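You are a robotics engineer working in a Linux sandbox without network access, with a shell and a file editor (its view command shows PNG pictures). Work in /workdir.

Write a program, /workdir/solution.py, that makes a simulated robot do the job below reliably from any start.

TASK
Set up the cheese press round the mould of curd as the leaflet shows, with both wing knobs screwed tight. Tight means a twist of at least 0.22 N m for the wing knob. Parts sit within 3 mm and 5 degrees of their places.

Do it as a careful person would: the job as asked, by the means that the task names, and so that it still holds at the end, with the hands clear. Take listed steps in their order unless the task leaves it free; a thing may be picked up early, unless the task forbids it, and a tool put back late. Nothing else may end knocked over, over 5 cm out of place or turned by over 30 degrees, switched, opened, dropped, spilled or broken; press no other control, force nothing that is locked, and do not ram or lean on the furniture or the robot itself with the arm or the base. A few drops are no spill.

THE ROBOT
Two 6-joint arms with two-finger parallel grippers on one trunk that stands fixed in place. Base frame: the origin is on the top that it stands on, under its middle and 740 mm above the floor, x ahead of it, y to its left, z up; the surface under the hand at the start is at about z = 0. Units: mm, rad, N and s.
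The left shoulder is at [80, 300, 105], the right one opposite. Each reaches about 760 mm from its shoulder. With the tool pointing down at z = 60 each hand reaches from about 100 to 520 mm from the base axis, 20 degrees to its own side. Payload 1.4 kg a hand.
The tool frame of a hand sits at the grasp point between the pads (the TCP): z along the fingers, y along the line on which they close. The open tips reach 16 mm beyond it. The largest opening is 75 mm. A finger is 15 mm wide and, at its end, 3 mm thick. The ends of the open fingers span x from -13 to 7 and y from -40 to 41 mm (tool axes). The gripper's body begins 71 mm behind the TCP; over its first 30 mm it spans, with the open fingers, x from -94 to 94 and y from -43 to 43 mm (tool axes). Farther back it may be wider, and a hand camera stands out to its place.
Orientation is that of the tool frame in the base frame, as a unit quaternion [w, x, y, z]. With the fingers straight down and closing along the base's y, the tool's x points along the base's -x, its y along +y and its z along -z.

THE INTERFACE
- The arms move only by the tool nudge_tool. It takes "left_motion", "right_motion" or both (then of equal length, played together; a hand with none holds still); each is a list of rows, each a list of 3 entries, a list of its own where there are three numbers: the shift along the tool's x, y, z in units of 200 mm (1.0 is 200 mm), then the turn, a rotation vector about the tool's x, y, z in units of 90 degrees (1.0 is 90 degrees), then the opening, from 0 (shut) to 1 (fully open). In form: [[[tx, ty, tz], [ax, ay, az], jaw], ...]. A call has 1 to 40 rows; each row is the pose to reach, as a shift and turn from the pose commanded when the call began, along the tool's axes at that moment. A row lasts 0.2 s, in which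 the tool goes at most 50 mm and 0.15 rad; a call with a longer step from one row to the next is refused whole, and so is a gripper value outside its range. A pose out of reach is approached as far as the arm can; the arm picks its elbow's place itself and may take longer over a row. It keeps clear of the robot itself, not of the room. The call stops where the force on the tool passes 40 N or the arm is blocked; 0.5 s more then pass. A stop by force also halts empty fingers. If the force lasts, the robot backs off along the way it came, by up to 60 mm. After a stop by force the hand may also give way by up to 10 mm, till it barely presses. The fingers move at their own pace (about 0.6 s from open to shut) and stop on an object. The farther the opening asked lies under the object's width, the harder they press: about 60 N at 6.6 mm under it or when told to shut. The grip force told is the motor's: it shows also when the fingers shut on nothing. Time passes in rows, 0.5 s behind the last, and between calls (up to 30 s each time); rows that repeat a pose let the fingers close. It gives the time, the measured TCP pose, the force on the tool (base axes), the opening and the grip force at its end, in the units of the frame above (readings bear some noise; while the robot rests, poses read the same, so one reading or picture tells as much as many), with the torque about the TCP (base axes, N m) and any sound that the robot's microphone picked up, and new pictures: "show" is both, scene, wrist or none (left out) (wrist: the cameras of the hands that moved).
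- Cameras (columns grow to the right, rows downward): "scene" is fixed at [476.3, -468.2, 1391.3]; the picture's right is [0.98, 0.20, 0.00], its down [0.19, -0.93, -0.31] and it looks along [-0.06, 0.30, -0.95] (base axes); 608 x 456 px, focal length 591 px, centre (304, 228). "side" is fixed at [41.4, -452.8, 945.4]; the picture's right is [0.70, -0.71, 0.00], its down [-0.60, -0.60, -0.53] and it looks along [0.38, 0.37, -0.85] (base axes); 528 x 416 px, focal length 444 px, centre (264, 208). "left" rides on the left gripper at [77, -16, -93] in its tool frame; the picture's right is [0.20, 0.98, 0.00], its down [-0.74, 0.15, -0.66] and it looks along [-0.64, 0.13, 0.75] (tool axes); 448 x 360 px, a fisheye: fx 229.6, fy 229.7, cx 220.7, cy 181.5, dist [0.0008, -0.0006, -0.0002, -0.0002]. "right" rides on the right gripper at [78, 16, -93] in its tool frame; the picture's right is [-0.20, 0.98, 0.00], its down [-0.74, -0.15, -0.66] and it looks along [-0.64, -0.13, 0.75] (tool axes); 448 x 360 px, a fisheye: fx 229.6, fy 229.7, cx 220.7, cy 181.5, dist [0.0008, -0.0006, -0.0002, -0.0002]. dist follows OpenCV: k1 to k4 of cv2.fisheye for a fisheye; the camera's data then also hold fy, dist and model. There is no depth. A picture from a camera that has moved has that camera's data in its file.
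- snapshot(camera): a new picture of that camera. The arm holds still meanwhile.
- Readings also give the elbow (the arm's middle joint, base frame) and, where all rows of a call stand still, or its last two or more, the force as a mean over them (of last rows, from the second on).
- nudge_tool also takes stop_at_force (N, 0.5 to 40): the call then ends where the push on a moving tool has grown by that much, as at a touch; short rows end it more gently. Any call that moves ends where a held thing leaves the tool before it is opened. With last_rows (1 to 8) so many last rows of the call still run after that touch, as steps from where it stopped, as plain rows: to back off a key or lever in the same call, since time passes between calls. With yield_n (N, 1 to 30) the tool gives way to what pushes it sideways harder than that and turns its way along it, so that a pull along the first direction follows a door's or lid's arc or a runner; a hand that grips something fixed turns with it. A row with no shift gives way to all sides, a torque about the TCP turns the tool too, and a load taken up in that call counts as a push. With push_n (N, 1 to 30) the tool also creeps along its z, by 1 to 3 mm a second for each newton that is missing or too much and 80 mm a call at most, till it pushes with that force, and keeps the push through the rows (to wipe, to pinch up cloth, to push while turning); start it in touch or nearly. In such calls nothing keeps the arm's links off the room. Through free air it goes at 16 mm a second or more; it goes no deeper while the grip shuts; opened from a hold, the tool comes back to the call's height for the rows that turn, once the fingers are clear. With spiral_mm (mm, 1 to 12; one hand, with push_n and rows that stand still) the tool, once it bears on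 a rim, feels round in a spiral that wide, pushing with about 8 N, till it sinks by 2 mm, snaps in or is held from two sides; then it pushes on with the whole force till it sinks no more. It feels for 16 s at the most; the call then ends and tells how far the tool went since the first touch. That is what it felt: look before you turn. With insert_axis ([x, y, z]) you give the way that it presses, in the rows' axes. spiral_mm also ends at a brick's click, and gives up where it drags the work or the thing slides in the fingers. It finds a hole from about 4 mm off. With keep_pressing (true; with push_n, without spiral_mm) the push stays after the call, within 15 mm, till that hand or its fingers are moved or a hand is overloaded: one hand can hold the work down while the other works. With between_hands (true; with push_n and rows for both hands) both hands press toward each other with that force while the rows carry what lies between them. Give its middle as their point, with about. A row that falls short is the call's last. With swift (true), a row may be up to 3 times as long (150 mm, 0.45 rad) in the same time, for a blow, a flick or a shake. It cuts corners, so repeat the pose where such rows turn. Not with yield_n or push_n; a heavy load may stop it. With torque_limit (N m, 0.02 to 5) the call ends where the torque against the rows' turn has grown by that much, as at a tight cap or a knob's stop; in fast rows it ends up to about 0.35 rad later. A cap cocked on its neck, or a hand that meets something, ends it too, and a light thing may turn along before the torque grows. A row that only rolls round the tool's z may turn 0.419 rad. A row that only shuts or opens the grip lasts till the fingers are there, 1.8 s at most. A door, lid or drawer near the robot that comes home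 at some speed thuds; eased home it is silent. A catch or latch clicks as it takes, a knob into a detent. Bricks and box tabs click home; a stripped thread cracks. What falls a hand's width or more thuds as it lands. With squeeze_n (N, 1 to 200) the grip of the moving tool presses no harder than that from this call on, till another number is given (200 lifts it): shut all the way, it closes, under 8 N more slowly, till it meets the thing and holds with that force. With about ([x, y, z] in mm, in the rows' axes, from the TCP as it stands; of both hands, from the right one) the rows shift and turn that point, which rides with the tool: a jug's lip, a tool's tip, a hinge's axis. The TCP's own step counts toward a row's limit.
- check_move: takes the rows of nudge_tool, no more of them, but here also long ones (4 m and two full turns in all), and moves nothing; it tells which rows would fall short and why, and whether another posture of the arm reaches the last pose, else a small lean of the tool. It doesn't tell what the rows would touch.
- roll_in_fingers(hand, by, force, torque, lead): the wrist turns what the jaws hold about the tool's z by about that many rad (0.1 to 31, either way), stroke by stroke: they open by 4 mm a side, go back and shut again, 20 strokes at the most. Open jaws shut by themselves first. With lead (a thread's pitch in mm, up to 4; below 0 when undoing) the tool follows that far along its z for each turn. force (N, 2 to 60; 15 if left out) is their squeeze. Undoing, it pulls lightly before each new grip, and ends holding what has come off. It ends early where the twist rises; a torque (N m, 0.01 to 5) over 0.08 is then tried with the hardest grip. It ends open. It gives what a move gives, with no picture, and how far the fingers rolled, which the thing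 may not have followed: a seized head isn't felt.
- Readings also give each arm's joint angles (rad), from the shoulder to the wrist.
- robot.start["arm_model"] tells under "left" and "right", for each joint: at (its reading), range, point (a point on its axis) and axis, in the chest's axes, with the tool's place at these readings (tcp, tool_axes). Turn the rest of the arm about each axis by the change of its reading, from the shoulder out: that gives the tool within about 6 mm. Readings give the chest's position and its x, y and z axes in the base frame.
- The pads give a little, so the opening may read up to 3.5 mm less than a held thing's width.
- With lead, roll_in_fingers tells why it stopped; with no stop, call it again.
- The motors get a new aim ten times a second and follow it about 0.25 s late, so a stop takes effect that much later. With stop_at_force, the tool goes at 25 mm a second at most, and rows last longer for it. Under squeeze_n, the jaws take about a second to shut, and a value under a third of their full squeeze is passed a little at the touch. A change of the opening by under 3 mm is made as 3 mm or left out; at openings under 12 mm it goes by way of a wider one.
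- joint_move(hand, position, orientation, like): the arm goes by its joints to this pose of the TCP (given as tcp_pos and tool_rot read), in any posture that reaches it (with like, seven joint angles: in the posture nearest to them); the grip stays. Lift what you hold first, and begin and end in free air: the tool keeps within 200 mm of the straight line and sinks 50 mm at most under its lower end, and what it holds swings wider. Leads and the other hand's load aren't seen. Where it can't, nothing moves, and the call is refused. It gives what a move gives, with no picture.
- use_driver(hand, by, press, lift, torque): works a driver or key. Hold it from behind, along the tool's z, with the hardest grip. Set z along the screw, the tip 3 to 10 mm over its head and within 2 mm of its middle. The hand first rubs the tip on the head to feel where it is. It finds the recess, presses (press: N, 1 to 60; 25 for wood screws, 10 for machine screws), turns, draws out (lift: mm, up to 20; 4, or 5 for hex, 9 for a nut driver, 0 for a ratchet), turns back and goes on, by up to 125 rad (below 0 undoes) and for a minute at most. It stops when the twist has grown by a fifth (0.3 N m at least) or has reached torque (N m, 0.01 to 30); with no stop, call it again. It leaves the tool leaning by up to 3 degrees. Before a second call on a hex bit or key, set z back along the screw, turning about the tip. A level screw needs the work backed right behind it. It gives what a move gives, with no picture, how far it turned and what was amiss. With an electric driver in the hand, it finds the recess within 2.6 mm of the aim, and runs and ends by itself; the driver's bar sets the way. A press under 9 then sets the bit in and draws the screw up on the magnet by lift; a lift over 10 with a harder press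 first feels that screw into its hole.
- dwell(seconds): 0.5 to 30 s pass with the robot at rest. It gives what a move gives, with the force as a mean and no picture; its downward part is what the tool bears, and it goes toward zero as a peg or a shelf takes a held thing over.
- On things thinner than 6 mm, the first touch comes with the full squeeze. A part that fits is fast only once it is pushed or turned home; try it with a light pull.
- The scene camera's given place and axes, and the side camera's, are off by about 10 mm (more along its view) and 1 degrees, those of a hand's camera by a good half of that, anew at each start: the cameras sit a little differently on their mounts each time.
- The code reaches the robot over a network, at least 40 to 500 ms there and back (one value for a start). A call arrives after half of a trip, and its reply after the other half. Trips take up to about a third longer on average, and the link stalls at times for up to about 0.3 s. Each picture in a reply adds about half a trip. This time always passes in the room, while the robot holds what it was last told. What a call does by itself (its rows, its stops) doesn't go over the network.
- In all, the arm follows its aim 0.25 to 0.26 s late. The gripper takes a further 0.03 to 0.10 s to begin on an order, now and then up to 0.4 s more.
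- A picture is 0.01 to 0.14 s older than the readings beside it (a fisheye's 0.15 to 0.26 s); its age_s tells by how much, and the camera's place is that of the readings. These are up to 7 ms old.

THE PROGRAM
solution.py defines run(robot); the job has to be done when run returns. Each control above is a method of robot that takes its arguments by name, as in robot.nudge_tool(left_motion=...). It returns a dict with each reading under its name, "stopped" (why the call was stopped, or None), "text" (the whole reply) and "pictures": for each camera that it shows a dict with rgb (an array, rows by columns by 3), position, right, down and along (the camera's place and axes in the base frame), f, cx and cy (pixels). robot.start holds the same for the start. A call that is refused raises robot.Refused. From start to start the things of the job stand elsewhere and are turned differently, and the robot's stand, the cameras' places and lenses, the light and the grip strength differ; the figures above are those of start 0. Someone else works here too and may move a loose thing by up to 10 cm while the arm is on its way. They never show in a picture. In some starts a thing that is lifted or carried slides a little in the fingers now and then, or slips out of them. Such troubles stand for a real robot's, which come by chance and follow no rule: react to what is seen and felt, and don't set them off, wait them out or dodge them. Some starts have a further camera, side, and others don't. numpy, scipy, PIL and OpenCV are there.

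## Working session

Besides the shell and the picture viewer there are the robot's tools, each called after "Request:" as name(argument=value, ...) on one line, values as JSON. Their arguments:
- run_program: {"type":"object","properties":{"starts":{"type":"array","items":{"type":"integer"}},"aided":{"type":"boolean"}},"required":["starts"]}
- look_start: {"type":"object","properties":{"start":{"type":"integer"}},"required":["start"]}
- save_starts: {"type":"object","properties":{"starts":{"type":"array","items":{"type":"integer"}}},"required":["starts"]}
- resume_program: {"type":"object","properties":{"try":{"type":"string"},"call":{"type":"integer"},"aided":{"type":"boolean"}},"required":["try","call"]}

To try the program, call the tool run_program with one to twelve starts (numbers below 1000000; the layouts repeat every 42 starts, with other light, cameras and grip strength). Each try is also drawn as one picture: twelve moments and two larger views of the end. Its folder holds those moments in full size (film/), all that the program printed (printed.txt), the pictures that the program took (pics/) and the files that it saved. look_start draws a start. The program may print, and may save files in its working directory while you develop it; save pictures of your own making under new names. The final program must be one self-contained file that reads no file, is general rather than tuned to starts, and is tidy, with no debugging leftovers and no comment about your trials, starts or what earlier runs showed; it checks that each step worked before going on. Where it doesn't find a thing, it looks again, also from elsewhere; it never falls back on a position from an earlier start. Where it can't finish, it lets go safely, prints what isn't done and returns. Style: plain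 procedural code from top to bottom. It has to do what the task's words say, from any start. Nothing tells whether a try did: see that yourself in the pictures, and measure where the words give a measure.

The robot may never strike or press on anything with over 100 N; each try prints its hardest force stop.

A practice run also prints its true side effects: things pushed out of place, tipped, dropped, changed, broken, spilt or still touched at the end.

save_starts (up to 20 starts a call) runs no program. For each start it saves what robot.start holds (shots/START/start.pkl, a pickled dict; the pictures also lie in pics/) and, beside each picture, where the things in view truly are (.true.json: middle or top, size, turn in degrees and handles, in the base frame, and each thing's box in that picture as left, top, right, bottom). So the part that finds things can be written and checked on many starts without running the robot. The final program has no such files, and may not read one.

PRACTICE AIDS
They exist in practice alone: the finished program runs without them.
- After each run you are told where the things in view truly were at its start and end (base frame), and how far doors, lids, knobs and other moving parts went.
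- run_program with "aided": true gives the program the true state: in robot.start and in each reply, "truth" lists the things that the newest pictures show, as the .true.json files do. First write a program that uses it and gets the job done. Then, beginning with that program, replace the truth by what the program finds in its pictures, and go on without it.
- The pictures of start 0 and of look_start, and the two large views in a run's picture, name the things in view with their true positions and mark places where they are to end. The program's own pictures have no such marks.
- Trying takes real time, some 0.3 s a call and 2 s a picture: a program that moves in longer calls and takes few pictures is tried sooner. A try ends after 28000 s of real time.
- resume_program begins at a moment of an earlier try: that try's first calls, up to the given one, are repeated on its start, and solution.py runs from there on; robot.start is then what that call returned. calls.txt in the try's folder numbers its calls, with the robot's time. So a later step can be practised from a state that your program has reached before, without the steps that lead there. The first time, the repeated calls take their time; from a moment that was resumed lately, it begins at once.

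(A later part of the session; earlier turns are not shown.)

```bash
cd /workdir; W=170 ./lg 048_start12 | grep -v "belief -" | head -150
```

```text
[408 plan knob 1 left cost 11.08 tilt 60 [ 0. 9.4 24.61] [[ 0. 1. 0. ]
 170. -111.6 9.17]]
[416 closed knob 1 47.2 [-2.05 -0.48 0.44]
[426 plan knob 1 right cost 2.19 tilt 90 [ -0. -11.95 15.11] None
[436 closed knob 1 47.5 [-0.95 -2.02 0.79]
[438 place knob 1 cost 0.57 drop 0
[443 look 117 left 7 {'base': 0.42, 'knob 1': 0.26}
[446 lined up 4.2 [[-0.6, 0, 5.7]]
[447 look 119 left 7 {'base': 0.4, 'knob 1': 0.25}
[448 lined up 0.3 [[-0.3, 0.1, 5.7]]
[452 sunk [[0.3, 0.6, 1.3]] [-0.5, 0, 1.2]
[453 sunk [[1, 0.5, 0.4]] [1.8, 2.2, 3.5]
[457 rose 4.5 [0.8, -1, -4.6]
[461 placed knob 1 [ 95.09 -0.07 220.4 ]
[461 ===== turn knob 1 checkpoint 461 cpu 6
[469 grip right 17.5 len 68 tilt 85 roll 0 askew 12 gap 7.5 b471,189,0/-23 k558,152,220/92
[471 turned 67 0.1 [-0.01, 0.22, 0.08] [-2.9, -3.5, 0.8]
[490 grip left 17.8 len 68 tilt 51 roll 10 askew 18 gap 7.2 b471,189,0/-23 k558,151,220/25
[492 turned 66 0.08 [0.01, 0.44, 0.06] [-2.5, 0.4, 0.2]
[506 grip left 48.2 len 72 tilt 51 roll -10 askew 17 gap 6.9 b471,189,0/-23 k558,151,219/-41
[508 turned 71 0.13 [-0.16, 0, 0.1] [-4, 1.1, 0.7]
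[514 grip left 17.2 len 72 tilt 51 roll -10 askew 36 gap 6.7 b471,189,0/-23 k558,151,219/-112
[516 turned 71 0.09 [0.07, 0.01, 0.05] [-3.8, 0.9, 0]
[523 grip left 12.8 len 72 tilt 51 roll -10 askew 24 gap 6.4 b471,188,0/-23 k558,151,219/148
[525 turned 71 0.09 [0.08, -0.02, 0.03] [-4.4, 1.2, -0.6]
[534 grip left 47.5 len 69 tilt 51 roll -10 askew -5 gap 6.3 b471,189,0/-23 k559,151,219/140
[536 LAG [ -6.32 12.42 -18.98 13.83 -25.28 -24.5 ] clock: 889.9 left_tcp_pos: [548.1, 155, 237.7] left_tool_rot: [0.399, 0.076, 0.907, -0.113] left_contact_force: [0.9, -
[536 stop stopped in row 9 (left hand): the held thing left the tool; the commanded pose is now the measured one
[536 turned 42 0 [0.14, -0.1, -0.07] [0.9, -0.6, 3.7]
[543 LAG [ 0.67 3.59 -5.77 7.15 -4. -4.32] clock: 904.8 left_tcp_pos: [552.3, 185.5, 251.8] left_tool_rot: [0.558, 0.406, 0.652, -0.316] left_contact_force: [-2.4, -0.5, 
[550 grip left 17.5 len 28 tilt 80 roll 0 askew 26 gap 6.4 b472,189,0/-23 k559,151,219/154
[552 LAG [ -0.38 5.93 -10.95 15.07 -2.67 -9.74] clock: 916.3 left_tcp_pos: [562.2, 155.2, 228.3] left_tool_rot: [0.512, 0.474, 0.603, -0.386] left_contact_force: [-3.2, -
[552 turned 25 0.1 [-0.17, -0.05, 0.06] [-3.2, -3, 1.1]
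[554 LAG [-0.06 1.96 -5.84 8.71 -1.79 -5.36] clock: 918.6 left_tcp_pos: [563.4, 155.9, 225.2] left_tool_rot: [0.523, 0.461, 0.61, -0.377] left_contact_force: [1.8, 0.2, -
[556 LAG [-0.3 1.13 -5.94 7.63 -4.5 -4.55] clock: 921.7 left_tcp_pos: [552.4, 184.2, 252.6] left_tool_rot: [0.56, 0.405, 0.651, -0.314] left_contact_force: [-1.6, -0.1, -
[566 grip left 47.2 len 64 tilt 50 roll 0 askew 9 gap 6.3 b472,189,0/-23 k559,151,219/119
[568 turned 62 0.1 [-0.07, 0.34, 0.09] [-0.8, -0.7, 0.3]
[575 grip left 17.2 len 64 tilt 50 roll 0 askew 43 gap 6 b472,189,0/-23 k559,151,219/58
[577 turned 62 0.13 [-0.04, 0.29, 0.11] [-2.5, -0.4, -0.9]
[589 grip left 17 len 72 tilt 51 roll -10 askew 25 gap 5.8 b472,189,0/-23 k559,151,218/-32
[591 turned 70 0.13 [0.09, -0.06, 0.06] [-4.5, -0.4, 0]
[598 grip left 48.8 len 72 tilt 51 roll -10 askew 12 gap 5.7 b472,188,0/-23 k560,151,218/-45
[600 turned 70 0.08 [-0.14, 0.14, 0.05] [-3.6, -0.4, -0.4]
[607 grip left 17 len 72 tilt 51 roll -10 askew 33 gap 5.4 b472,188,0/-23 k560,151,218/-115
[609 turned 70 0.09 [0.08, 0.13, 0.07] [-1.8, -0.8, -0.5]
[616 grip left 17 len 72 tilt 51 roll -10 askew 26 gap 5.2 b472,188,0/-23 k560,151,218/155
[618 turned 70 0.12 [0.04, 0.21, 0.08] [-3.4, -1.1, 0.1]
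[627 grip left 49 len 72 tilt 51 roll -10 askew 7 gap 5.1 b472,188,0/-23 k560,151,218/125
[629 turned 70 0.09 [0.03, 0.33, 0.07] [-2.5, -1, -1.5]
[636 grip left 17 len 72 tilt 51 roll -10 askew 24 gap 4.9 b473,188,0/-23 k560,151,217/55
[638 turned 71 0.09 [0.3, -0.23, 0.08] [-2.5, -2.1, -3.8]
[645 grip left 8.2 len 72 tilt 51 roll -10 askew 19 gap 4.4 b473,189,0/-23 k560,151,217/-37
[647 turned 70 0.11 [-0.01, 0.11, 0.08] [-2.9, -0.9, 1.2]
[654 grip left 48.5 len 72 tilt 51 roll -10 askew 18 gap 4.5 b473,189,0/-23 k560,151,217/-41
[656 LAG [-0.36 3.48 -7.2 6. -3.63 -4.68] clock: 1086.8 left_tcp_pos: [559.2, 156.2, 241.4] left_tool_rot: [0.391, 0.256, 0.86, -0.205] left_contact_force: [-2, -1, 0.2] 
[656 turned 70 0.06 [-0.16, 0.04, 0.04] [-2, -1, 0.2]
[663 grip left 17.8 len 72 tilt 51 roll -10 askew 37 gap 4.3 b473,189,0/-23 k560,151,217/-111
[665 turned 70 0.09 [0.03, -0.07, 0.07] [-2, -1.6, -3.3]
[672 grip left 17 len 72 tilt 51 roll -10 askew 30 gap 3.9 b473,189,0/-23 k560,151,216/155
[674 turned 70 0.08 [-0.06, -0.12, 0.05] [-2.4, -0.8, 0.6]
[681 grip left 48.5 len 72 tilt 51 roll -10 askew 9 gap 3.8 b473,188,0/-23 k561,151,216/127
[683 turned 69 0.11 [-0.2, 0.25, 0.1] [-0.5, -1, 0.6]
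[690 grip left 18 len 72 tilt 51 roll -10 askew 26 gap 3.6 b473,188,0/-23 k561,151,216/57
[692 turned 70 0.1 [0.21, 0.03, 0.08] [-1.5, -2.1, -4.3]
[699 grip left 17.5 len 72 tilt 51 roll -10 askew 28 gap 3.3 b473,188,0/-23 k561,151,216/-27
[701 turned 70 0.1 [-0.03, 0.28, 0.09] [-0.8, -0.8, -0.4]
[708 grip left 48.5 len 72 tilt 51 roll -10 askew 10 gap 3.4 b473,188,0/-23 k561,151,216/-56
[710 turned 70 0.1 [-0.12, 0.25, 0.08] [-2, -0.8, 0.2]
[717 grip left 18.2 len 72 tilt 51 roll -10 askew 22 gap 3.1 b473,188,0/-23 k561,151,215/-127
[719 turned 71 0.09 [0.29, 0.01, 0.06] [-2.6, -2.7, -3.5]
[726 grip left 18 len 72 tilt 51 roll -10 askew 32 gap 2.7 b473,188,0/-23 k561,151,215/152
[728 turned 70 0.1 [0.1, 0.09, 0.06] [-1.5, -2.2, -4]
[735 grip left 48.5 len 72 tilt 51 roll -10 askew 9 gap 2.7 b473,188,0/-23 k561,151,215/128
[737 turned 70 0.09 [-0.13, 0.29, 0.08] [-1.1, -0.6, -0.2]
[744 grip left 17.5 len 72 tilt 51 roll -10 askew 26 gap 2.4 b473,188,0/-23 k561,151,215/57
[746 turned 70 0.11 [0.12, 0.08, 0.1] [-1.5, -2.6, -0.3]
[753 LAG [-0.1 3.59 -5.7 7.1 -3.93 -4.36] clock: 1253.3 left_tcp_pos: [552.7, 185.5, 249.9] left_tool_rot: [0.56, 0.41, 0.647, -0.317] left_contact_force: [-2.2, -0.6, -0
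[760 grip left 17.5 len 28 tilt 80 roll 0 askew 28 gap 2 b473,188,0/-23 k561,151,215/-25
[762 LAG [ -0.22 5.76 -11.37 16.04 -3.48 -11.12] clock: 1265.2 left_tcp_pos: [564.2, 156, 229.8] left_tool_rot: [0.512, 0.479, 0.594, -0.394] left_contact_force: [-1.3, -
[762 turned 26 0.11 [-0.25, 0.21, 0.09] [-1.3, -3.6, 0.5]
[763 LAG [ 0.09 1.77 -5.51 8.29 -1.46 -5.22] clock: 1266 left_tcp_pos: [564.2, 155.9, 230.3] left_tool_rot: [0.52, 0.472, 0.592, -0.395] left_contact_force: [0.9, 1.1, 1.
[764 LAG [ 0.11 1.87 -6.41 9.98 -1.68 -6.34] clock: 1267.5 left_tcp_pos: [565.2, 156.1, 228.2] left_tool_rot: [0.521, 0.469, 0.594, -0.395] left_contact_force: [2.9, 0.4,
[766 LAG [-0.2 0.91 -6.56 8.57 -4.14 -5.03] clock: 1270.6 left_tcp_pos: [553, 182.6, 250.9] left_tool_rot: [0.558, 0.413, 0.642, -0.325] left_contact_force: [0.3, -0.7, -
[776 grip left 47.5 len 64 tilt 50 roll 0 askew 9 gap 1.9 b473,188,0/-23 k561,151,214/-63
[778 turned 61 0.06 [-0.05, 0.34, 0.05] [-2, -0.7, 0.1]
[785 grip left 17.2 len 64 tilt 50 roll 0 askew 39 gap 1.7 b473,188,0/-23 k561,151,214/-125
[787 turned 62 0.12 [0.07, 0.23, 0.11] [-1.6, -0.3, -0.3]
[799 grip left 47 len 72 tilt 51 roll -10 askew 26 gap 1.5 b474,188,0/-23 k561,151,214/148
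[801 turned 70 0.02 [-0.09, -0.03, -0.01] [-3.1, 0.5, -3.5]
[802 SETBACK stopped in row 1 (left hand): the held thing left the tool; the commanded pose is now the measured one
[803 look 171 scene 6 {'base': 0.71}
[804 look 172 side 9 {'base': 0.64}
[809 placed knob 1 seen [0.64] [ 95.98 0.37 214.81] high -5.7 lean 0.2
[818 grip right 17.5 len 68 tilt 90 roll 0 askew 35 gap 1.1 b474,188,0/-23 k561,151,214/127
[820 turned 67 0.06 [0.08, 0.02, 0.03] [-2.5, -3.6, 0.1]
[833 grip left 18.5 len 59 tilt 51 roll -10 askew 12 gap 0.9 b474,188,0/-23 k562,151,213/31
[835 turned 59 0.11 [0.44, 0.14, 0.09] [-2.9, 0.3, 0.4]
[847 grip left 48.5 len 60 tilt 70 roll -10 askew 15 gap 0.5 b474,188,0/-23 k562,151,213/-28
[849 turned 59 0.09 [-0.07, 0.12, 0.09] [4.7, -1.9, 0.8]
[851 total 186
[853 truth base [474, 188, 112] [0, 224] -23 0
[853 truth knob [562, 151, 225] [213, 237] -28 0
[853 mine [559.91 149.28 211.37] -87 base [470.42 186.37 -2. ] -23.3
[853 ===== fit knob 2 checkpoint 853 cpu 37
[853 plan knob 2 right cost 5.22 tilt 80 [ -0. -12.1 17.21] None
[863 closed knob 2 47.2 [0.69 0.05 0.49]
[865 place knob 2 cost 0.55 drop 0
[872 lined up 7.8 [[-1.4, -0.5, 4.9]]
[876 lined up 1.3 [[-0.4, 0, 8.4]]
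[880 sunk [[0.4, 2.3, 1.6]] [0.7, 0.1, 1.8]
[881 sunk [[-0.3, 3.7, -0.3]] [0.6, 1.6, 3.1]
[885 rose 2.4 [1.1, -4, -3.9]
[889 placed knob 2 [-95.13 0.51 219.96]
[889 ===== turn knob 2 checkpoint 889 cpu 40
[897 grip right 17.8 len 106 tilt 90 roll 0 askew -1 gap 7.1 b474,188,0/-23 k387,226,220/104 k562,151,213/-87
[899 turned 99 0.07 [0.05, -0.04, 0.04] [-0.6, -3.3, -0.3]
[905 grip right 47 len 97 tilt 90 roll 0 askew 0 gap 6.8 b474,188,0/-23 k387,225,220/4 k562,151,213/-87
[907 turned 96 0.05 [0.08, 0, 0.02] [0.5, -3.3, 0.2]
[914 grip right 17.8 len 91 tilt 90 roll 0 askew -2 gap 6.5 b474,188,0/-23 k386,225,219/-92 k562,152,213/-87
[916 turned 91 0.08 [0.08, 0.19, 0.04] [-0.3, -3.8, 0.3]
[923 grip right 47 len 91 tilt 90 roll 0 askew -1 gap 6.3 b474,188,0/-23 k386,225,219/177 k562,152,213/-87
[925 turned 90 0.16 [0.17, 0.21, 0.12] [0, -3.6, 0.1]
[932 grip right 17.8 len 89 tilt 90 roll 0 askew -2 gap 6.1 b474,188,0/-23 k386,225,219/86 k561,152,213/-87
[934 turned 88 0.09 [0.04, 0.04, 0.05] [-0.2, -4.3, 0]
[941 grip right 47 len 91 tilt 90 roll 0 askew -2 gap 5.6 b474,188,0/-23 k386,225,218/-3 k561,152,213/-87
[943 turned 90 0.1 [0.04, 0.05, 0.06] [0.4, -4.4, -0.3]
[950 grip right 18 len 89 tilt 90 roll 0 askew -1 gap 5.3 b474,188,0/-23 k386,225,218/-93 k561,152,213/-87
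[952 turned 88 0.13 [-0.13, -0.2, 0.08] [-0.2, -4.8, 0.5]
[959 grip right 47 len 91 tilt 90 roll 0 askew -1 gap 5 b474,188,0/-23 k386,225,218/178 k561,152,213/-87
[961 turned 90 0.1 [0.2, 0.21, 0.06] [0, -3.9, -0.3]
[967 grip right 17.8 len 90 tilt 90 roll 0 askew 0 gap 4.6 b474,188,0/-23 k386,225,217/88 k561,152,213/-87
[969 turned 89 0.11 [0.05, 0.01, 0.06] [0.6, -4.9, 0.7]
[976 grip right 47 len 91 tilt 90 roll 0 askew 1 gap 4.3 b474,188,0/-23 k386,225,217/-1 k561,152,213/-87
[978 turned 90 0.11 [0.1, 0.01, 0.06] [0, -4.4, -0.1]
[985 grip right 17.8 len 93 tilt 90 roll 0 askew -4 gap 3.9 b474,188,0/-23 k386,224,217/-92 k561,152,213/-87
[987 turned 92 0.14 [-0.02, 0.11, 0.09] [-0.2, -4.7, 0.9]
[994 grip right 47.2 len 91 tilt 90 roll 0 askew -4 gap 3.6 b474,188,0/-23 k386,224,216/175 k561,152,213/-87
[996 turned 90 0.08 [-0.04, 0.08, 0.03] [-0.1, -4.5, -0.7]
[1001 grip right 17.8 len 87 tilt 90 roll 0 askew -1 gap 3.3 b474,188,0/-22 k386,224,216/85 k561,152,213/-87
[1003 turned 86 0.1 [-0.1, 0.07, 0.06] [-0.5, -3.8, -0.1]
[1010 grip right 47 len 91 tilt 90 roll 0 askew 0 gap 3.1 b474,188,0/-22 k386,224,216/-2 k561,152,213/-87
[1012 turned 90 0.1 [0.12, 0.1, 0.06] [0.9, -3.9, 0.3]
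[1019 grip right 17.8 len 91 tilt 90 roll 0 askew -1 gap 2.9 b473,188,0/-22 k386,224,216/-92 k561,152,213/-87
[1021 turned 90 0.11 [-0.05, 0.04, 0.06] [-0.7, -4.8, 0.8]
[1028 grip right 47 len 91 tilt 90 roll 0 askew -1 gap 2.6 b473,188,0/-22 k386,224,215/178 k561,152,213/-87
[1030 turned 90 0.1 [0.1, 0.27, 0.06] [1.7, -3.5, 0.2]
[1037 grip right 17.8 len 91 tilt 90 roll 0 askew -2 gap 2.3 b473,188,0/-22 k386,224,215/88 k561,152,213/-87
[1039 turned 90 0.11 [-0.04, 0.12, 0.06] [-0.9, -5, -0.7]
[1046 grip right 47 len 91 tilt 90 roll 0 askew -1 gap 1.9 b473,188,0/-22 k386,224,215/-2 k561,152,213/-87
[1048 turned 90 0.06 [0.25, 0.05, 0.02] [0.5, -4.1, -0.8]
```

```bash
cd /workdir; wc -l src/*; W=170 ./lg 048_start12 '^.1048' | tail -150
```

```text
   172 src/a_math.py
   100 src/b_shapes.py
    57 src/c_models.py
   325 src/d_vision.py
   195 src/e_hand.py
   231 src/f_motion.py
   248 src/g_rest.py
   325 src/h_look.py
   203 src/i_grasp.py
   397 src/j_steps.py
   313 src/k_knobs.py
     4 src/x_dev.py
   144 src/y_run.py
   119 src/z_dev.py
  2833 total
[1048 turned 90 0.06 [0.25, 0.05, 0.02] [0.5, -4.1, -0.8]
[1054 grip right 17.8 len 90 tilt 90 roll 0 askew -1 gap 1.7 b473,188,0/-22 k386,224,214/-93 k561,152,213/-87
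[1056 turned 89 0.11 [-0.04, -0.11, 0.06] [-0.7, -4.9, 0.3]
[1063 grip right 47 len 91 tilt 90 roll 0 askew 0 gap 1.3 b473,188,0/-22 k386,224,214/178 k561,152,213/-87
[1065 turned 90 0.07 [0.05, 0.21, 0.02] [-0.4, -5.2, -0.4]
[1072 grip right 17.8 len 91 tilt 90 roll 0 askew -1 gap 1 b473,188,0/-22 k386,224,214/88 k561,152,213/-87
[1074 turned 90 0.15 [-0.22, -0.14, 0.1] [-0.2, -4.4, 0.3]
[1081 grip right 47 len 91 tilt 90 roll 0 askew -2 gap 0.8 b473,188,0/-22 k385,224,213/-3 k561,152,213/-87
[1083 turned 90 0.09 [0.04, 0.26, 0.06] [0.4, -3, -0.2]
[1085 total 1986
[1087 truth base [473, 188, 112] [0, 224] -22 0
[1087 truth knob [385, 224, 225] [213, 237] -3 0
[1087 truth knob [561, 152, 225] [213, 237] -87 0
[1087 mine [384.6 223.08 213.92] 86.9 base [470.92 185.9 -0.22] -22.9
[1087 ===== tighten knob 2 checkpoint 1087 cpu 52
[1095 grip left 47 len 74 tilt 60 roll 0 askew 1 gap 0.6 b473,188,0/-22 k385,224,213/-93 k561,152,213/-87
[1114 turned 57 0.11 [0.05, -0.07, 0.1] [-1.4, -1.4, -1.7]
[1120 grip left 17.8 len 108 tilt 60 roll 0 askew 0 gap 0.4 b473,188,0/-22 k385,224,213/-150 k561,152,213/-87
[1139 turned 56 0.11 [0.03, 0.1, 0.1] [0.3, -1.2, 0.9]
[1144 grip left 17.8 len 51 tilt 60 roll 0 askew 0 gap 0.2 b473,188,0/-22 k385,224,213/154 k561,152,213/-87
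[1161 turned 51 0.09 [0.14, -0.06, 0.08] [-0.9, -3, -0.5]
[1167 grip left 47 len 90 tilt 60 roll 0 askew 3 gap 0.3 b473,188,0/-22 k385,224,212/104 k561,152,213/-87
[1186 turned 57 0.14 [-0.19, -0.43, 0.13] [-1.3, -0.8, -2.6]
[1192 grip left 17.8 len 124 tilt 60 roll 0 askew 1 gap 0.3 b473,188,0/-22 k385,224,212/47 k561,152,213/-87
[1211 turned 56 0.21 [-0.04, 0.01, 0.2] [1.2, -1.8, 1.3]
[1216 grip left 17.8 len 68 tilt 60 roll 0 askew 1 gap 0.1 b473,188,0/-22 k385,224,212/-8 k561,152,213/-87
[1224 step 24 23.3 0.27
[1229 step 39 38.4 0.26
[1231 step 45 43.9 0.29
[1234 step 54 52.7 0.92
[1234 turned 53 0.92 [-0.03, -0.54, 0.89] [-2.2, -2.5, 0.3]
[1236 total 330
[1238 truth base [473, 188, 112] [0, 224] -22 0
[1238 truth knob [385, 224, 224] [212, 236] -8 0
[1238 truth knob [561, 152, 225] [213, 237] -87 0
[1238 mine [385.67 224.02 212.96] 118.1 base [471.96 187.64 -0.69] -22.6
[1238 ===== tighten knob 1 checkpoint 1238 cpu 57
[1245 grip right 17.5 len 64 tilt 90 roll 0 askew 10 gap 0.3 b473,190,0/-23 k386,227,212/-48 k561,152,213/-88
[1264 turned 56 0.15 [-0.06, 0.07, 0.13] [0.4, -2.1, -0.3]
[1271 grip right 17.5 len 12 tilt 90 roll 0 askew 8 gap 0 b473,189,0/-23 k386,227,212/-48 k561,152,213/-141
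[1275 turned 11 0.19 [0.02, 0.02, 0.17] [-2, -2.6, -0.3]
[1287 grip left 17.5 len 28 tilt 60 roll 0 askew 10 gap 0.3 b473,189,0/-23 k386,227,212/-48 k561,152,213/-151
[1296 turned 26 0.21 [-0.05, -0.4, 0.2] [1.3, -1.8, 0]
[1309 grip right 47.2 len 64 tilt 90 roll 0 askew 15 gap 0.1 b473,189,0/-23 k386,227,212/-48 k561,152,213/-173
[1328 turned 56 0.21 [0.12, 0.15, 0.2] [-0.1, -1.6, -0.3]
[1335 grip right 47 len 23 tilt 90 roll 0 askew 1 gap -0.1 b473,189,0/-24 k386,227,212/-48 k561,151,213/132
[1339 step 12 11 0.26
[1342 step 21 20.1 0.25
[1342 turned 20 0.25 [0.01, -0.07, 0.23] [-1.4, -2.7, -0.1]
[1349 grip right 18.5 len 64 tilt 90 roll 0 askew 27 gap -0.2 b473,189,0/-24 k386,227,212/-48 k560,151,213/112
[1350 step 3 1.3 1.18
[1350 turned 1 1.18 [-0.13, 0.28, 1.08] [9, 3, 0.3]
[1352 total 171
[1354 truth base [473, 189, 112] [0, 224] -24 0
[1354 truth knob [386, 227, 224] [212, 236] -48 0
[1354 truth knob [560, 151, 225] [213, 237] 112 0
[1354 mine [560.03 149.29 212.12] 80.7 base [470.94 187.66 -0.78] -24.1
[1354 ===== tighten knob 2 checkpoint 1354 cpu 63
[1364 grip left 47 len 116 tilt 60 roll 0 askew 1 gap 0.3 b472,186,0/-26 k387,227,212/-51 k558,144,212/99
[1365 step 3 2.1 1.17
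[1365 turned 2 1.17 [0.23, 0.45, 1.13] [0.3, -5.5, 2.1]
[1367 total 2
[1369 truth base [472, 186, 112] [0, 224] -26 0
[1369 truth knob [387, 227, 224] [212, 236] -51 0
[1369 truth knob [558, 144, 225] [212, 237] 99 0
[1369 mine [386.86 225.72 212.89] 128.4 base [471.22 184.66 -1.18] -25.7
[1369 ===== fit pin checkpoint 1369 cpu 64
[1369 plan pin left cost 1.2 tilt 54 [-9.58 0. 79.32] None
[1371 look 229 left 9 {'pin': 0.7}
[1373 look 230 left 9 {'pin': 0.65}
[1379 closed pin 16.2 [-6.63 1.73 -0.71]
[1381 look 231 left 10 {'pin': 0.65}
[1381 place pin cost 0.59 drop 0
[1383 look 232 left 5 {'pin': 0.35}
[1386 look 233 right 10 {'metal_bar': 0.56, 'pin': 0.47}
[1387 look 234 left 5 {'metal_bar': 0.8, 'pin': 0.37}
[1390 lined up 1.4 [[0.7, 1.3, 6.2]]
[1390 belief - truth [ 3. 2. -2.]
[1394 sunk [[1.8, -0.1, -2.8]] [1, -1.2, 2.3]
[1395 sunk [[1.4, -0.1, -4.4]] [2.7, -1.2, 1.5]
[1396 sunk [[0.3, -1.2, -7.4]] [2.9, -2, 2.4]
[1397 down 0.7 lean 0.1 [2.1, -1.2, 2.2]
[1398 down -0.5 lean 0.2 [1.7, 0.2, 2.6]
[1399 down 0.1 lean 0.2 [2.7, -0.2, 1.3]
[1400 look 235 right 10 {'metal_bar': 0.63, 'pin': 0.62}
[1401 look 236 left 9 {'metal_bar': 0.63, 'pin': 0.61}
[1401 true up [[-1.1, -0.8, 0.2], [1.3, -0.8, 0.2]]
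[1405 look 237 right 10 {'metal_bar': 0.63, 'washer 1': 0.27, 'pin': 0.62}
[1406 look 238 left 8 {'metal_bar': 0.68, 'pin': 0.6}
[1406 true up [[0.1, -0.7, 0.8], [0.3, -0.8, 0.7]]
[1410 look 239 right 10 {'metal_bar': 0.6, 'pin': 0.62}
[1411 look 240 left 8 {'metal_bar': 0.68, 'pin': 0.61}
[1411 true up [[-0.1, -0.3, 0.5], [0.1, -0.4, 0.5]]
[1412 seated [ 0.21 -0.26 -0.08] [2.2, -0.1, 1.9]
[1416 look 241 left 8 {'pin': 0.65}
[1417 look 242 right 9 {'pin': 0.64}
[1417 placed pin seen [0.65 0.64] [ 0.92 -0.48 160.16] high -0 lean 0.3
[1417 misfit 0.9 -0 0.3 0
[1417 misfit 0.9 -0 0.3 0
[1417 misfit 0.9 -0 0.3 0
[1417 truth base [470, 185, 112] [0, 224] -28 0
[1417 truth pin [470, 184, 202] [159, 246] -85 1
[1417 mine [471.04 182.77 159.05] -12.5 base [469.94 184.03 -1.15] -27.7
[1417 ===== [] checkpoint 1417 cpu 69
```

```bash
cd /workdir; cat src/k_knobs.py
```

```text
# ---------------------------------------------------------------- turning a knob
# The hand can't point down a rod, so it grips the knob at a slant, by the wing tips and by the hub in turn, and swings round it.

PITCH = 1.25
KNOB_OPENING = 66
KNOB_SEAT = 213.0
TIGHT = 0.5


def see_wings(hand, name):
    """Looks which way a knob's wings stand."""
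    loosen(name, 0, 0, 0, 6 * DEG)
    if look(hand, name, guesses=np.array([about(world(name)[:3, 3], a) for a in np.arange(18) * 10 * DEG]))[name] < SEEN:
        raise Setback(f"the {name} isn't seen on its rod")


def arc_pose(name, arc, yaw):
    return pose(rz(yaw), world(name)[:3, 3]) @ arc.grip


def knob_arcs(place, ignore, extra=(), coarse=1):
    """The ranges of heading through which a hand can swing round a knob at that place, for each slant of the hand."""
    arcs, step = [], 4 * DEG
    slants = list(itertools.product(range(45, 91, 5), (0, -10, 10)))[::coarse]
    grips = np.array([grasp((0, 0, 17), 9, tilt, 0, roll=roll).T for tilt, roll in slants])
    for hand in SIDE:
        yaws = heading(place - arm_foot(hand)) + step * np.arange(-17, 18)
        qs = joints_for(hand, np.array([pose(rz(yaw), place) for yaw in yaws]) @ grips[:, None])
        good = (joint_room(qs) > 0.08) & (np.abs(qs[..., 4] - np.pi / 2) < 1.36)
        if good.any():
            good[good] = clearance(hand, qs[good], wary_balls(hand, KNOB_OPENING), ignore, extra, False, 5) > 2.5
        for grip, (tilt, roll), row in zip(grips, slants, good):
            ends = np.flatnonzero(np.diff(np.r_[0, row, 0])).reshape(-1, 2)
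            arcs += [Record(hand=hand, grip=grip, low=yaws[i], high=yaws[j - 1], cost=(0.8 * abs(roll) + 0.1 * abs(tilt - 58)) * DEG)
                     for i, j in ends if j - i > 5]
    return arcs


def best_stroke(wings, arcs, last=None, careful=False):
    """The longest stroke for wings at this heading: its length, its arc and the heading at which it begins. The tips hold
    when they stand somewhat askew to the hand, and fingers that shut on the hub turn the wings in line. A careful stroke
    is shorter and begins in line with the wings."""
    best, stroke = -np.inf, (0.0, None, None)
    for arc, (offset, least, most, gain) in itertools.product(arcs, ((0, -8, 42, 0.5), (90, -22, 22, -0.8))):
        middle = (arc.low + arc.high) / 2 + 15 * DEG
        ideal = middle + wrap(wings + offset * DEG - middle, np.pi)
        yaw = np.clip(ideal, arc.low + 12 * DEG, arc.high)
        change = 0 if last is None or last is arc else 22 * DEG if arc.hand == last.hand else 50 * DEG
        length = min(yaw - arc.low, (60 if careful else 100) * DEG)
        score = length - arc.cost - change + min(gain * (ideal - yaw), ideal - yaw) - careful * (3 if offset else 0.7) * abs(ideal - yaw)
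        if least * DEG <= ideal - yaw <= most * DEG and score > best:
            best, stroke = score, (length, arc, yaw)
    return stroke


def swing(hand, place, start, angle, step, end=None, push=0.0, **options):
    """Swings the tool from the pose `start` round the upright through a place, and returns how far it has turned."""
    end = start if end is None else about(place, -angle) @ end
    qs = joints_for(hand, np.array([about(place, t * angle) @ blend(start, end, t) for t in eased(max(abs(angle), 2.5 * step), step)]))
    if joint_room(qs).min() < -0.02:
        raise Setback(f"the {hand} arm can't reach that far")
    drive(hand, qs, np.array([give(hand, q, -push * UP, apply(inv(start), place)) for q in qs]), learn=False, **options)
    return turned_from(start, hand)


def turned_from(start, hand):
    return rotvec(world(hand)[:3, :3] @ start[:3, :3].T)[2]


def knob_turned(name, angle):
    """Notes that a knob has been turned by that angle, and has moved along its thread."""
    frames[name].T = frames[name].T @ pose(rz(angle), (0, 0, PITCH * angle / (2 * np.pi)))
    loosen(name, 0.05, 0.12, 0, 5 * DEG)
    shaken("base", 0.8)


def room_to_swing(hand, name, place, angle):
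    """How much of this swing round a place the hand can make from where it is."""
    angles = np.linspace(0, angle, 11)[1:]
    qs = joints_for(hand, np.array([about(place, a) @ world(hand) for a in angles]))
    good = joint_room(qs) > 0.02
    good[good] = clearance(hand, qs[good], wary_balls(hand, arms[hand].gap + 10), [name]) > 2
    return angle * good.cumprod().mean()


def withstands_pull(hand, point):
    arm, start = arms[hand], world(hand)
    qs = straight(hand, start, shift(0, 0, 6) @ start, 2)
    drive(hand, [arm.q], learn=False)
    drive(hand, qs, np.linspace(0, 1, len(qs))[:, None] * give(hand, arm.q, 2.5 * UP, point), learn=False)
    note("rose", round((world(hand) - start)[2, 3], 1), link.reply[hand + "_contact_force"])  #D
    return (world(hand) - start)[2, 3] < 10


def catch_thread(hand, name, tool, holes, seat):
    """Sets the held knob on its rod, wobbles it, as the thread takes only when it stands true, and turns it with a light
    push. Tells whether it then withstands a light pull."""
    for radii, wobble in (((1.8,), 2.2 * DEG), ((2.5, 4.5), 4 * DEG)):
        feel_in(hand, name, tool, holes, seat, radii)
        place = apply(world(hand), holes[0])
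        upright = shift(*-apply(tool(0), holes[0])) @ tool(0)
        path = np.array([pose(rot([lean.real, lean.imag, 0]), place - UP) @ upright for lean in circling(wobble)])
        drive(hand, joints_for(hand, path), give(hand, arms[hand].q, -2 * UP, holes[0]), learn=False)
        swing(hand, place, world(hand), min(room_to_swing(hand, name, place, -40 * DEG), -8 * DEG), 4 * DEG, push=2.0)
        if withstands_pull(hand, holes[0]):
            return True
    return False


def start_thread(hand, name, seat):
    lower_into(hand, name, seat, catch_thread)
    yaw = heading((world(name) @ inv(seat_pose(seat, np.eye(4))))[:3, 0])
    let_go(hand, 62, "base")
    rest_at(name, seat_pose(seat, pose(rz(yaw))), 0.5, "base", 1.5, 1 * DEG)
    shaken("base", 1.5)
    see_wings(hand, name)
    note("placed", name, (inv(world("base")) @ world(name))[:3, 3])  #D


def swing_to(name, arc, yaw):
    """Swings the open fingers round the knob to a heading on an arc."""
    now, end = world(arc.hand), arc_pose(name, arc, yaw)
    swing(arc.hand, world(name)[:3, 3], now, rotvec(end[:3, :3] @ now[:3, :3].T)[2], 8 * DEG, end)


def beside_knob(name, arc):
    return stand_off(arc.hand, arc_pose(name, arc, (arc.low + arc.high) / 2), [(28, 14), (22, 8), (10, 22), (28, 0), (0, 24), (12, 4)])


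def leave_knob(name, arc):
    swing_to(name, arc, (arc.low + arc.high) / 2)
    glide(arc.hand, beside_knob(name, arc), 14)


def reach_knob(name, arc, yaw, last):
    """Brings the open fingers round the knob, at this heading."""
    if last is not arc:
        if last:
            leave_knob(name, last)
        park(OTHER[arc.hand])
        travel(arc.hand, beside_knob(name, arc), KNOB_OPENING)
        see_wings(arc.hand, name)
        glide(arc.hand, arc_pose(name, arc, (arc.low + arc.high) / 2), 8)
    swing_to(name, arc, yaw)


def grip_knob(name, arc, yaw):
    """Shuts the fingers on the knob, and tells whether they have it by its tips or by its hub."""
    hand, arm = arc.hand, arms[arc.hand]
    settle(hand, arc_pose(name, arc, yaw), 1.2, tries=2)
    set_jaws(hand, 0)
    note("grip", hand, round(arm.gap, 1), "len", round((yaw - arc.low) / DEG), "tilt", round(np.degrees(np.arccos(-arc.grip[2, 2]))), "roll", round(arc.grip[2, 1] / DEG), "askew", round(wrap(heading(world(name)[:3, 0]) - yaw, np.pi / 2) / DEG), "gap", round(world(name)[2, 3] - world(name.replace("knob", "washer"))[2, 3] - HEIGHT["washer"], 1), knob_truth())  #D
    if arm.gap < 24:
        knob_turned(name, wrap(yaw - heading(world(name)[:3, 0]), np.pi))
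    return 42 < arm.gap < 52 or 3 < arm.gap < 24


def twist_on(hand, place):
    """The torque with which what the hand grips withstands a clockwise turn round the upright through a place."""
    lever = (world(hand)[:3, 3] - place) / 1000
    return link.reply[hand + "_torque"][2] + np.cross(lever, link.reply[hand + "_contact_force"])[2]


def stroke(name, arc, angle, careful):
    """Swings the gripped knob clockwise: a small step first, or small steps all the way, feeling the twist after each.
    Returns the angle turned and the twist, which counts as half of tight where the twist has stopped a long swing."""
    hand, start, place, twist = arc.hand, world(arc.hand), world(name)[:3, 3], 0.0
    try:
        for turn in np.arange(3 * DEG, angle if careful else 4 * DEG, 3 * DEG):
            drive(hand, [joints_for(hand, about(place, -turn) @ start)] * 2, learn=False)
            twist = twist_on(hand, place)
            if twist > 0.25: note("   step", round(turn / DEG), round(-turned_from(start, hand) / DEG, 1), round(twist, 2))  #D
            if twist > TIGHT:
                break
        if not careful and twist < TIGHT:
            now = turned_from(start, hand)
            swing(hand, place, about(place, now) @ start, -angle - now, 6 * DEG, torque_limit=0.3)
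            twist = twist_on(hand, place)
    except Setback as why:
        note("stop", why)  #D
        twist = 0.6 * TIGHT * ("torque" in str(why))
        arc.cost += 3 * DEG
    turned = -turned_from(start, hand)
    note("turned", round(turned / DEG), round(twist, 2), link.reply[hand + "_torque"], link.reply[hand + "_contact_force"])  #D
    drive(hand, [arms[hand].q], learn=False)
    knob_turned(name, -turned)
    return turned, twist


def washer_gap(name):
    return world(name)[2, 3] - world(name.replace("knob", "washer"))[2, 3] - HEIGHT["washer"]


def screw_down(name, till_tight):
    """Turns a knob down its rod till it touches its washer, or on till it is tight."""
    arcs, last, total, twist = knob_arcs(world(name)[:3, 3], [name]), None, 0.0, 0.0
    for _ in range(160):
        if twist > TIGHT or (not till_tight and (washer_gap(name) < 0.6 or total > 6.2 * 2 * np.pi)):
            break
        wings, careful = heading(world(name)[:3, 0]), washer_gap(name) < 0.6 or twist > 0.55 * TIGHT
        length, arc, yaw = best_stroke(wings, arcs, last, careful)
        if arc is None:
            raise Setback(f"no hand gets at the wings of the {name}")
        reach_knob(name, arc, yaw, last)
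        last = arc
        see_wings(arc.hand, name)
        if abs(wrap(heading(world(name)[:3, 0]) - wings, np.pi)) > 14 * DEG:
            continue
        if grip_knob(name, arc, yaw):
            turned, twist = stroke(name, arc, length, careful)
            total += turned
        set_jaws(arc.hand, KNOB_OPENING)
    note("total", round(total / DEG))  #D
    if last:
        leave_knob(name, last)
    if twist < TIGHT if till_tight else washer_gap(name) > 2:
        raise Setback(f"the {name} doesn't come tight")


# ---------------------------------------------------------------- drawing the base within reach
# Where a knob would stand too far off to be turned, the base is drawn nearer and turned a little, by its rods.

ROD_GRASPS = np.array([grasp((0, 0, z), 9, tilt, 8).T for z in (75, 95, 115) for tilt in (68, 74, 82, 90)])


def rod_feet(base):
    return apply(base, np.array([[-ROD_X, 0, 0], [ROD_X, 0, 0]]))


def shortest_stroke(base):
    """The shortest stroke that a knob would get, whichever way its wings stood, with the base at that pose."""
    lengths = []
    for x in (-ROD_X, ROD_X):
        press = [("base", base), ("metal_bar", base @ shift(0, 0, 198)), ("wooden_bar", base @ shift(0, 0, 141))]
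        press += [("knob", base @ shift(-x, 0, KNOB_SEAT + 3) @ turn) for turn in turns(4)[:2]]
        arcs = knob_arcs(apply(base, np.array([x, 0, KNOB_SEAT + 3])), set(things()) - {"leaflet"}, press, 2)
        lengths += [best_stroke(wings, arcs)[0] for wings in np.arange(0, 90, 5) * DEG]
    return min(lengths)


def dragged(base, rod, place):
    """The pose of the base after one rod has been dragged to a place and the other has trailed after it."""
    along = unit(place - rod_feet(base)[1 - rod]) * (2 * rod - 1)
    return pose(rz(heading(along)), place - along * ROD_X * (2 * rod - 1))


def room_round(bases):
    """The least distance of the base's plate, at these poses, from the things on the top."""
    rim = MODELS["base"].edges[::4, :3]
    rim = np.vstack([apply(base, rim[rim[:, 2] < 32]) for base in bases])
    return min(solid_distance(solid, apply(inv(world(name)), rim)).min() for name in set(things()) - {"base"} for solid in MODELS[frames[name].kind].solids)


def handier_base():
    """A pose near to the base's own from which both knobs can be turned, or None if it stands well as it is."""
    base = world("base")
    best, goal, near = shortest_stroke(base) / DEG + 6, None, norm(rod_feet(base)).argmin()
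    if best > 28:
        return None
    for way, bearing, turn in [(0, 0, -22), (0, 0, 22), *itertools.product((24, 39), range(110, 251, 28), (-22, -11, 0, 11, 22))]:
        T = shift(*rz(bearing * DEG)[:, 0] * way) @ base @ pose(rz(turn * DEG))
        between = dragged(base, near, rod_feet(T)[near])
        room = room_round([blend(base, between, 0.5), between, T]) - min(0, room_round([base]) - 12)
        bonus = 0.4 * min(room - 25, 0) + 0.1 * (way - 39) * (bearing > 0) - 0.05 * abs(turn)
        if room > 6 and 40 + bonus > best:
            best, goal = max((best, goal), (min(shortest_stroke(T) / DEG, 40) + bonus, T), key=lambda item: item[0])
    return goal


def drag_rod(rod, place):
    """Grips a rod low down and drags it to a place."""
    foot, end = rod_feet(world("base"))[rod], dragged(world("base"), rod, place)
    tools = (shift(*foot) @ turns(36)[:, None] @ ROD_GRASPS).reshape(-1, 1, 4, 4) @ [shift(0, 0, -back) for back in (0, 25, 55)]
    widths = np.full(len(tools), 14.0)
    costs = np.array([strain(hand, tools, widths, 0) + strain(hand, shift(*place - foot) @ tools, widths, 0, ["base"], [("base", end)])
                      + tools[:, 0, 2, 3] / 40 for hand in SIDE])
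    if not np.isfinite(costs.min()):
        raise Setback("no hand gets at the rod")
    side, choice = divmod(costs.argmin(), len(tools))
    hand, grip = list(SIDE)[side], inv(world("base")) @ tools[choice, 0]
    note("drag", hand, round(costs.min(), 1), place - foot, "z", round(grip[2, 3]), "tilt", round(np.degrees(np.arccos(-grip[2, 2]))))  #D
    park(OTHER[hand])
    travel(hand, world("base") @ grip @ shift(0, 0, -55), 45)
    for back in (22, 0):
        sight(hand, "base")
        glide(hand, world("base") @ grip @ shift(0, 0, -back), 10, jaws=32 / 75)
    settle(hand, world("base") @ grip, 1.5, tries=2)
    set_jaws(hand, 0)
    start, foot = world(hand), rod_feet(world("base"))[rod]
    goal, way = shift(*place - foot) @ start, unit(place - foot)
    note("  gap", arms[hand].gap)  #D
    for pull in (3.0, 4.5, 6.0, 7.5, 9.0) if 3 < arms[hand].gap < 10 else ():
        qs = straight(hand, world(hand), goal, 5)
        drive(hand, qs, np.array([give(hand, q, min(pull, 1.5 * k + pull - 1.5) * way, np.zeros(3)) for k, q in enumerate(qs)]), learn=False)
        note("  pull", pull, (world(hand) - goal)[:3, 3], link.reply[hand + "_contact_force"])  #D
        if (goal - world(hand))[:3, 3] @ way < 3:
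            break
    foot = (apply(world(hand) @ inv(start), foot + UP * grip[2, 3])) * [1, 1, 0]
    rest_at("base", dragged(world("base"), rod, foot), 4)
    let_go(hand, 45)
    look(hand, "base", guesses=np.array([about(foot, a) for a in np.array([0, -4, 4, -8, 8, -12, 12, -17, 17]) * DEG]))
    sight(hand, "base")
    dev_truth("base")  #D


def draw_base_near(goal):
    note("goal", goal[:3, 3], round(heading(goal[:3, 0]) / DEG)); dev_truth("base")  #D
    near = norm(rod_feet(goal)).argmin()
    for rod in (near, 1 - near, near):
        if norm(rod_feet(goal) - rod_feet(world("base")))[rod] > 7:
            drag_rod(rod, rod_feet(goal)[rod])
```

```bash
cd /workdir; ls runs | tail -12; ls -la --time-style=full-iso runs/048_start12 | head -20; for r in runs/044_*; do echo $r; ls -la --time-style=full-iso $r | head -12 | tail -8; tail -1 $r/calls.txt | cut -c1-200; done; sed -n '1040,1085p' runs/048_start12/calls.txt | cut -c1-220; tail -1 runs/048_start12/calls.txt | cut -c1-200
```

```text
043_start12
043_start16
043_start3
043_start5
044_start12
044_start16
044_start3
044_start5
045_start12
046_start12
047_start12
048_start12
total 2568
drwxr-xr-x  6 agent agent    4096 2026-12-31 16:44:21.923055662 +0000 .
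drwxr-xr-x 74 agent agent    4096 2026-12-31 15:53:48.054944777 +0000 ..
-rw-r--r--  1 agent agent   33253 1970-01-01 00:00:00.000000000 +0000 calls.txt
drwxr-xr-x  2 agent agent    4096 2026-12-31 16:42:50.147780936 +0000 ck
drwxr-xr-x  2 agent agent    4096 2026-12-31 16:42:50.139052307 +0000 dbg
drwxr-xr-x  2 agent agent    4096 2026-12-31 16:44:21.839055659 +0000 film
-rw-r--r--  1 agent agent 1668573 1970-01-01 00:00:00.000000000 +0000 film.png
-rw-r--r--  1 agent agent   21721 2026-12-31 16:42:50.148163426 +0000 log.txt
-rw-r--r--  1 agent agent  712212 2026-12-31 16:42:58.543052615 +0000 moves.pkl
drwxr-xr-x  2 agent agent   12288 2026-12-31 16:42:49.886109301 +0000 pics
-rw-r--r--  1 agent agent     202 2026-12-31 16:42:58.543052615 +0000 printed.txt
-rw-r--r--  1 agent agent  139021 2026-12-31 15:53:48.062946258 +0000 solution.py
runs/044_start12
drwxr-xr-x  2 agent agent    4096 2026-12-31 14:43:09.446919669 +0000 ck
drwxr-xr-x  2 agent agent   12288 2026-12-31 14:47:48.910800073 +0000 dbg
drwxr-xr-x  2 agent agent    4096 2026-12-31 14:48:12.034800918 +0000 film
-rw-r--r--  1 agent agent 1614551 1970-01-01 00:00:00.000000000 +0000 film.png
-rw-r--r--  1 agent agent   21283 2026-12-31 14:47:48.955752049 +0000 log.txt
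-rw-r--r--  1 agent agent  324867 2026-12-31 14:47:46.388508522 +0000 moves.pkl
drwxr-xr-x  2 agent agent   12288 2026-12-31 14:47:48.642758338 +0000 pics
-rw-r--r--  1 agent agent     463 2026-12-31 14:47:48.955752049 +0000 printed.txt
532 829.9 s snapshot
runs/044_start16
drwxr-xr-x  2 agent agent    4096 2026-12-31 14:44:07.639471080 +0000 ck
drwxr-xr-x  2 agent agent   12288 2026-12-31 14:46:15.810796670 +0000 dbg
drwxr-xr-x  2 agent agent    4096 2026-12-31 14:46:48.606797869 +0000 film
-rw-r--r--  1 agent agent 1511105 1970-01-01 00:00:00.000000000 +0000 film.png
-rw-r--r--  1 agent agent   21594 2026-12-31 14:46:18.057003127 +0000 log.txt
-rw-r--r--  1 agent agent  258998 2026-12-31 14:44:26.835855776 +0000 moves.pkl
drwxr-xr-x  2 agent agent   12288 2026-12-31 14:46:15.580548815 +0000 pics
-rw-r--r--  1 agent agent     671 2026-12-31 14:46:18.057003127 +0000 printed.txt
447 835.9 s snapshot
runs/044_start3
drwxr-xr-x  2 agent agent    4096 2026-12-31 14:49:44.524290981 +0000 ck
drwxr-xr-x  2 agent agent   12288 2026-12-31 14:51:42.010808593 +0000 dbg
drwxr-xr-x  2 agent agent    4096 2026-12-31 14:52:17.114809876 +0000 film
-rw-r--r--  1 agent agent 1580696 1970-01-01 00:00:00.000000000 +0000 film.png
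-rw-r--r--  1 agent agent   26195 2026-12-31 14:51:42.061790155 +0000 log.txt
-rw-r--r--  1 agent agent  351449 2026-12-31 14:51:48.204664599 +0000 moves.pkl
drwxr-xr-x  2 agent agent   20480 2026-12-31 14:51:41.702379246 +0000 pics
-rw-r--r--  1 agent agent     626 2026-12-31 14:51:48.204664599 +0000 printed.txt
579 968.9 s nudge_tool
runs/044_start5
drwxr-xr-x  2 agent agent    4096 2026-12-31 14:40:42.750560213 +0000 ck
drwxr-xr-x  2 agent agent   12288 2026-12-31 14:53:52.734813371 +0000 dbg
drwxr-xr-x  2 agent agent    4096 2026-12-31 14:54:43.094815211 +0000 film
-rw-r--r--  1 agent agent 1622330 1970-01-01 00:00:00.000000000 +0000 film.png
-rw-r--r--  1 agent agent   20169 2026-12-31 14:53:54.337038611 +0000 log.txt
-rw-r--r--  1 agent agent  414919 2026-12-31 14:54:02.802838766 +0000 moves.pkl
drwxr-xr-x  2 agent agent   20480 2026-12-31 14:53:52.366182878 +0000 pics
-rw-r--r--  1 agent agent     557 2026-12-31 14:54:02.802838766 +0000 printed.txt
529 1402.7 s nudge_tool
1040 1768.7 s nudge_tool
1041 1770.1 s nudge_tool
1042 1775.2 s nudge_tool
1043 1775.3 s snapshot
1044 1776.8 s nudge_tool
1045 1777.9 s nudge_tool
1046 1779.6 s nudge_tool
1047 1780.7 s nudge_tool
1048 1784.7 s nudge_tool
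1049 1785.8 s nudge_tool
1050 1787.0 s nudge_tool
1051 1792.1 s nudge_tool
1052 1792.2 s snapshot
1053 1793.8 s nudge_tool
1054 1795.2 s nudge_tool
1055 1796.3 s nudge_tool
1056 1800.3 s nudge_tool
1057 1801.2 s nudge_tool
1058 1802.6 s nudge_tool
1059 1807.7 s nudge_tool
1060 1807.8 s snapshot
1061 1809.3 s nudge_tool
1062 1810.3 s nudge_tool
1063 1812.0 s nudge_tool
1064 1813.1 s nudge_tool
1065 1817.1 s nudge_tool
1066 1818.0 s nudge_tool
1067 1819.2 s nudge_tool
1068 1824.3 s nudge_tool
1069 1824.4 s snapshot
1070 1826.0 s nudge_tool
1071 1827.1 s nudge_tool
1072 1828.5 s nudge_tool
1073 1829.6 s nudge_tool
1074 1834.1 s nudge_tool
1075 1835.0 s nudge_tool
1076 1836.4 s nudge_tool
1077 1841.5 s nudge_tool
1078 1841.6 s snapshot
1079 1843.2 s nudge_tool
1080 1844.2 s nudge_tool
1081 1846.0 s nudge_tool
1082 1847.0 s nudge_tool
1083 1851.1 s nudge_tool
1084 1851.9 s nudge_tool
1085 1853.2 s nudge_tool
1419 2322.0 s nudge_tool
```

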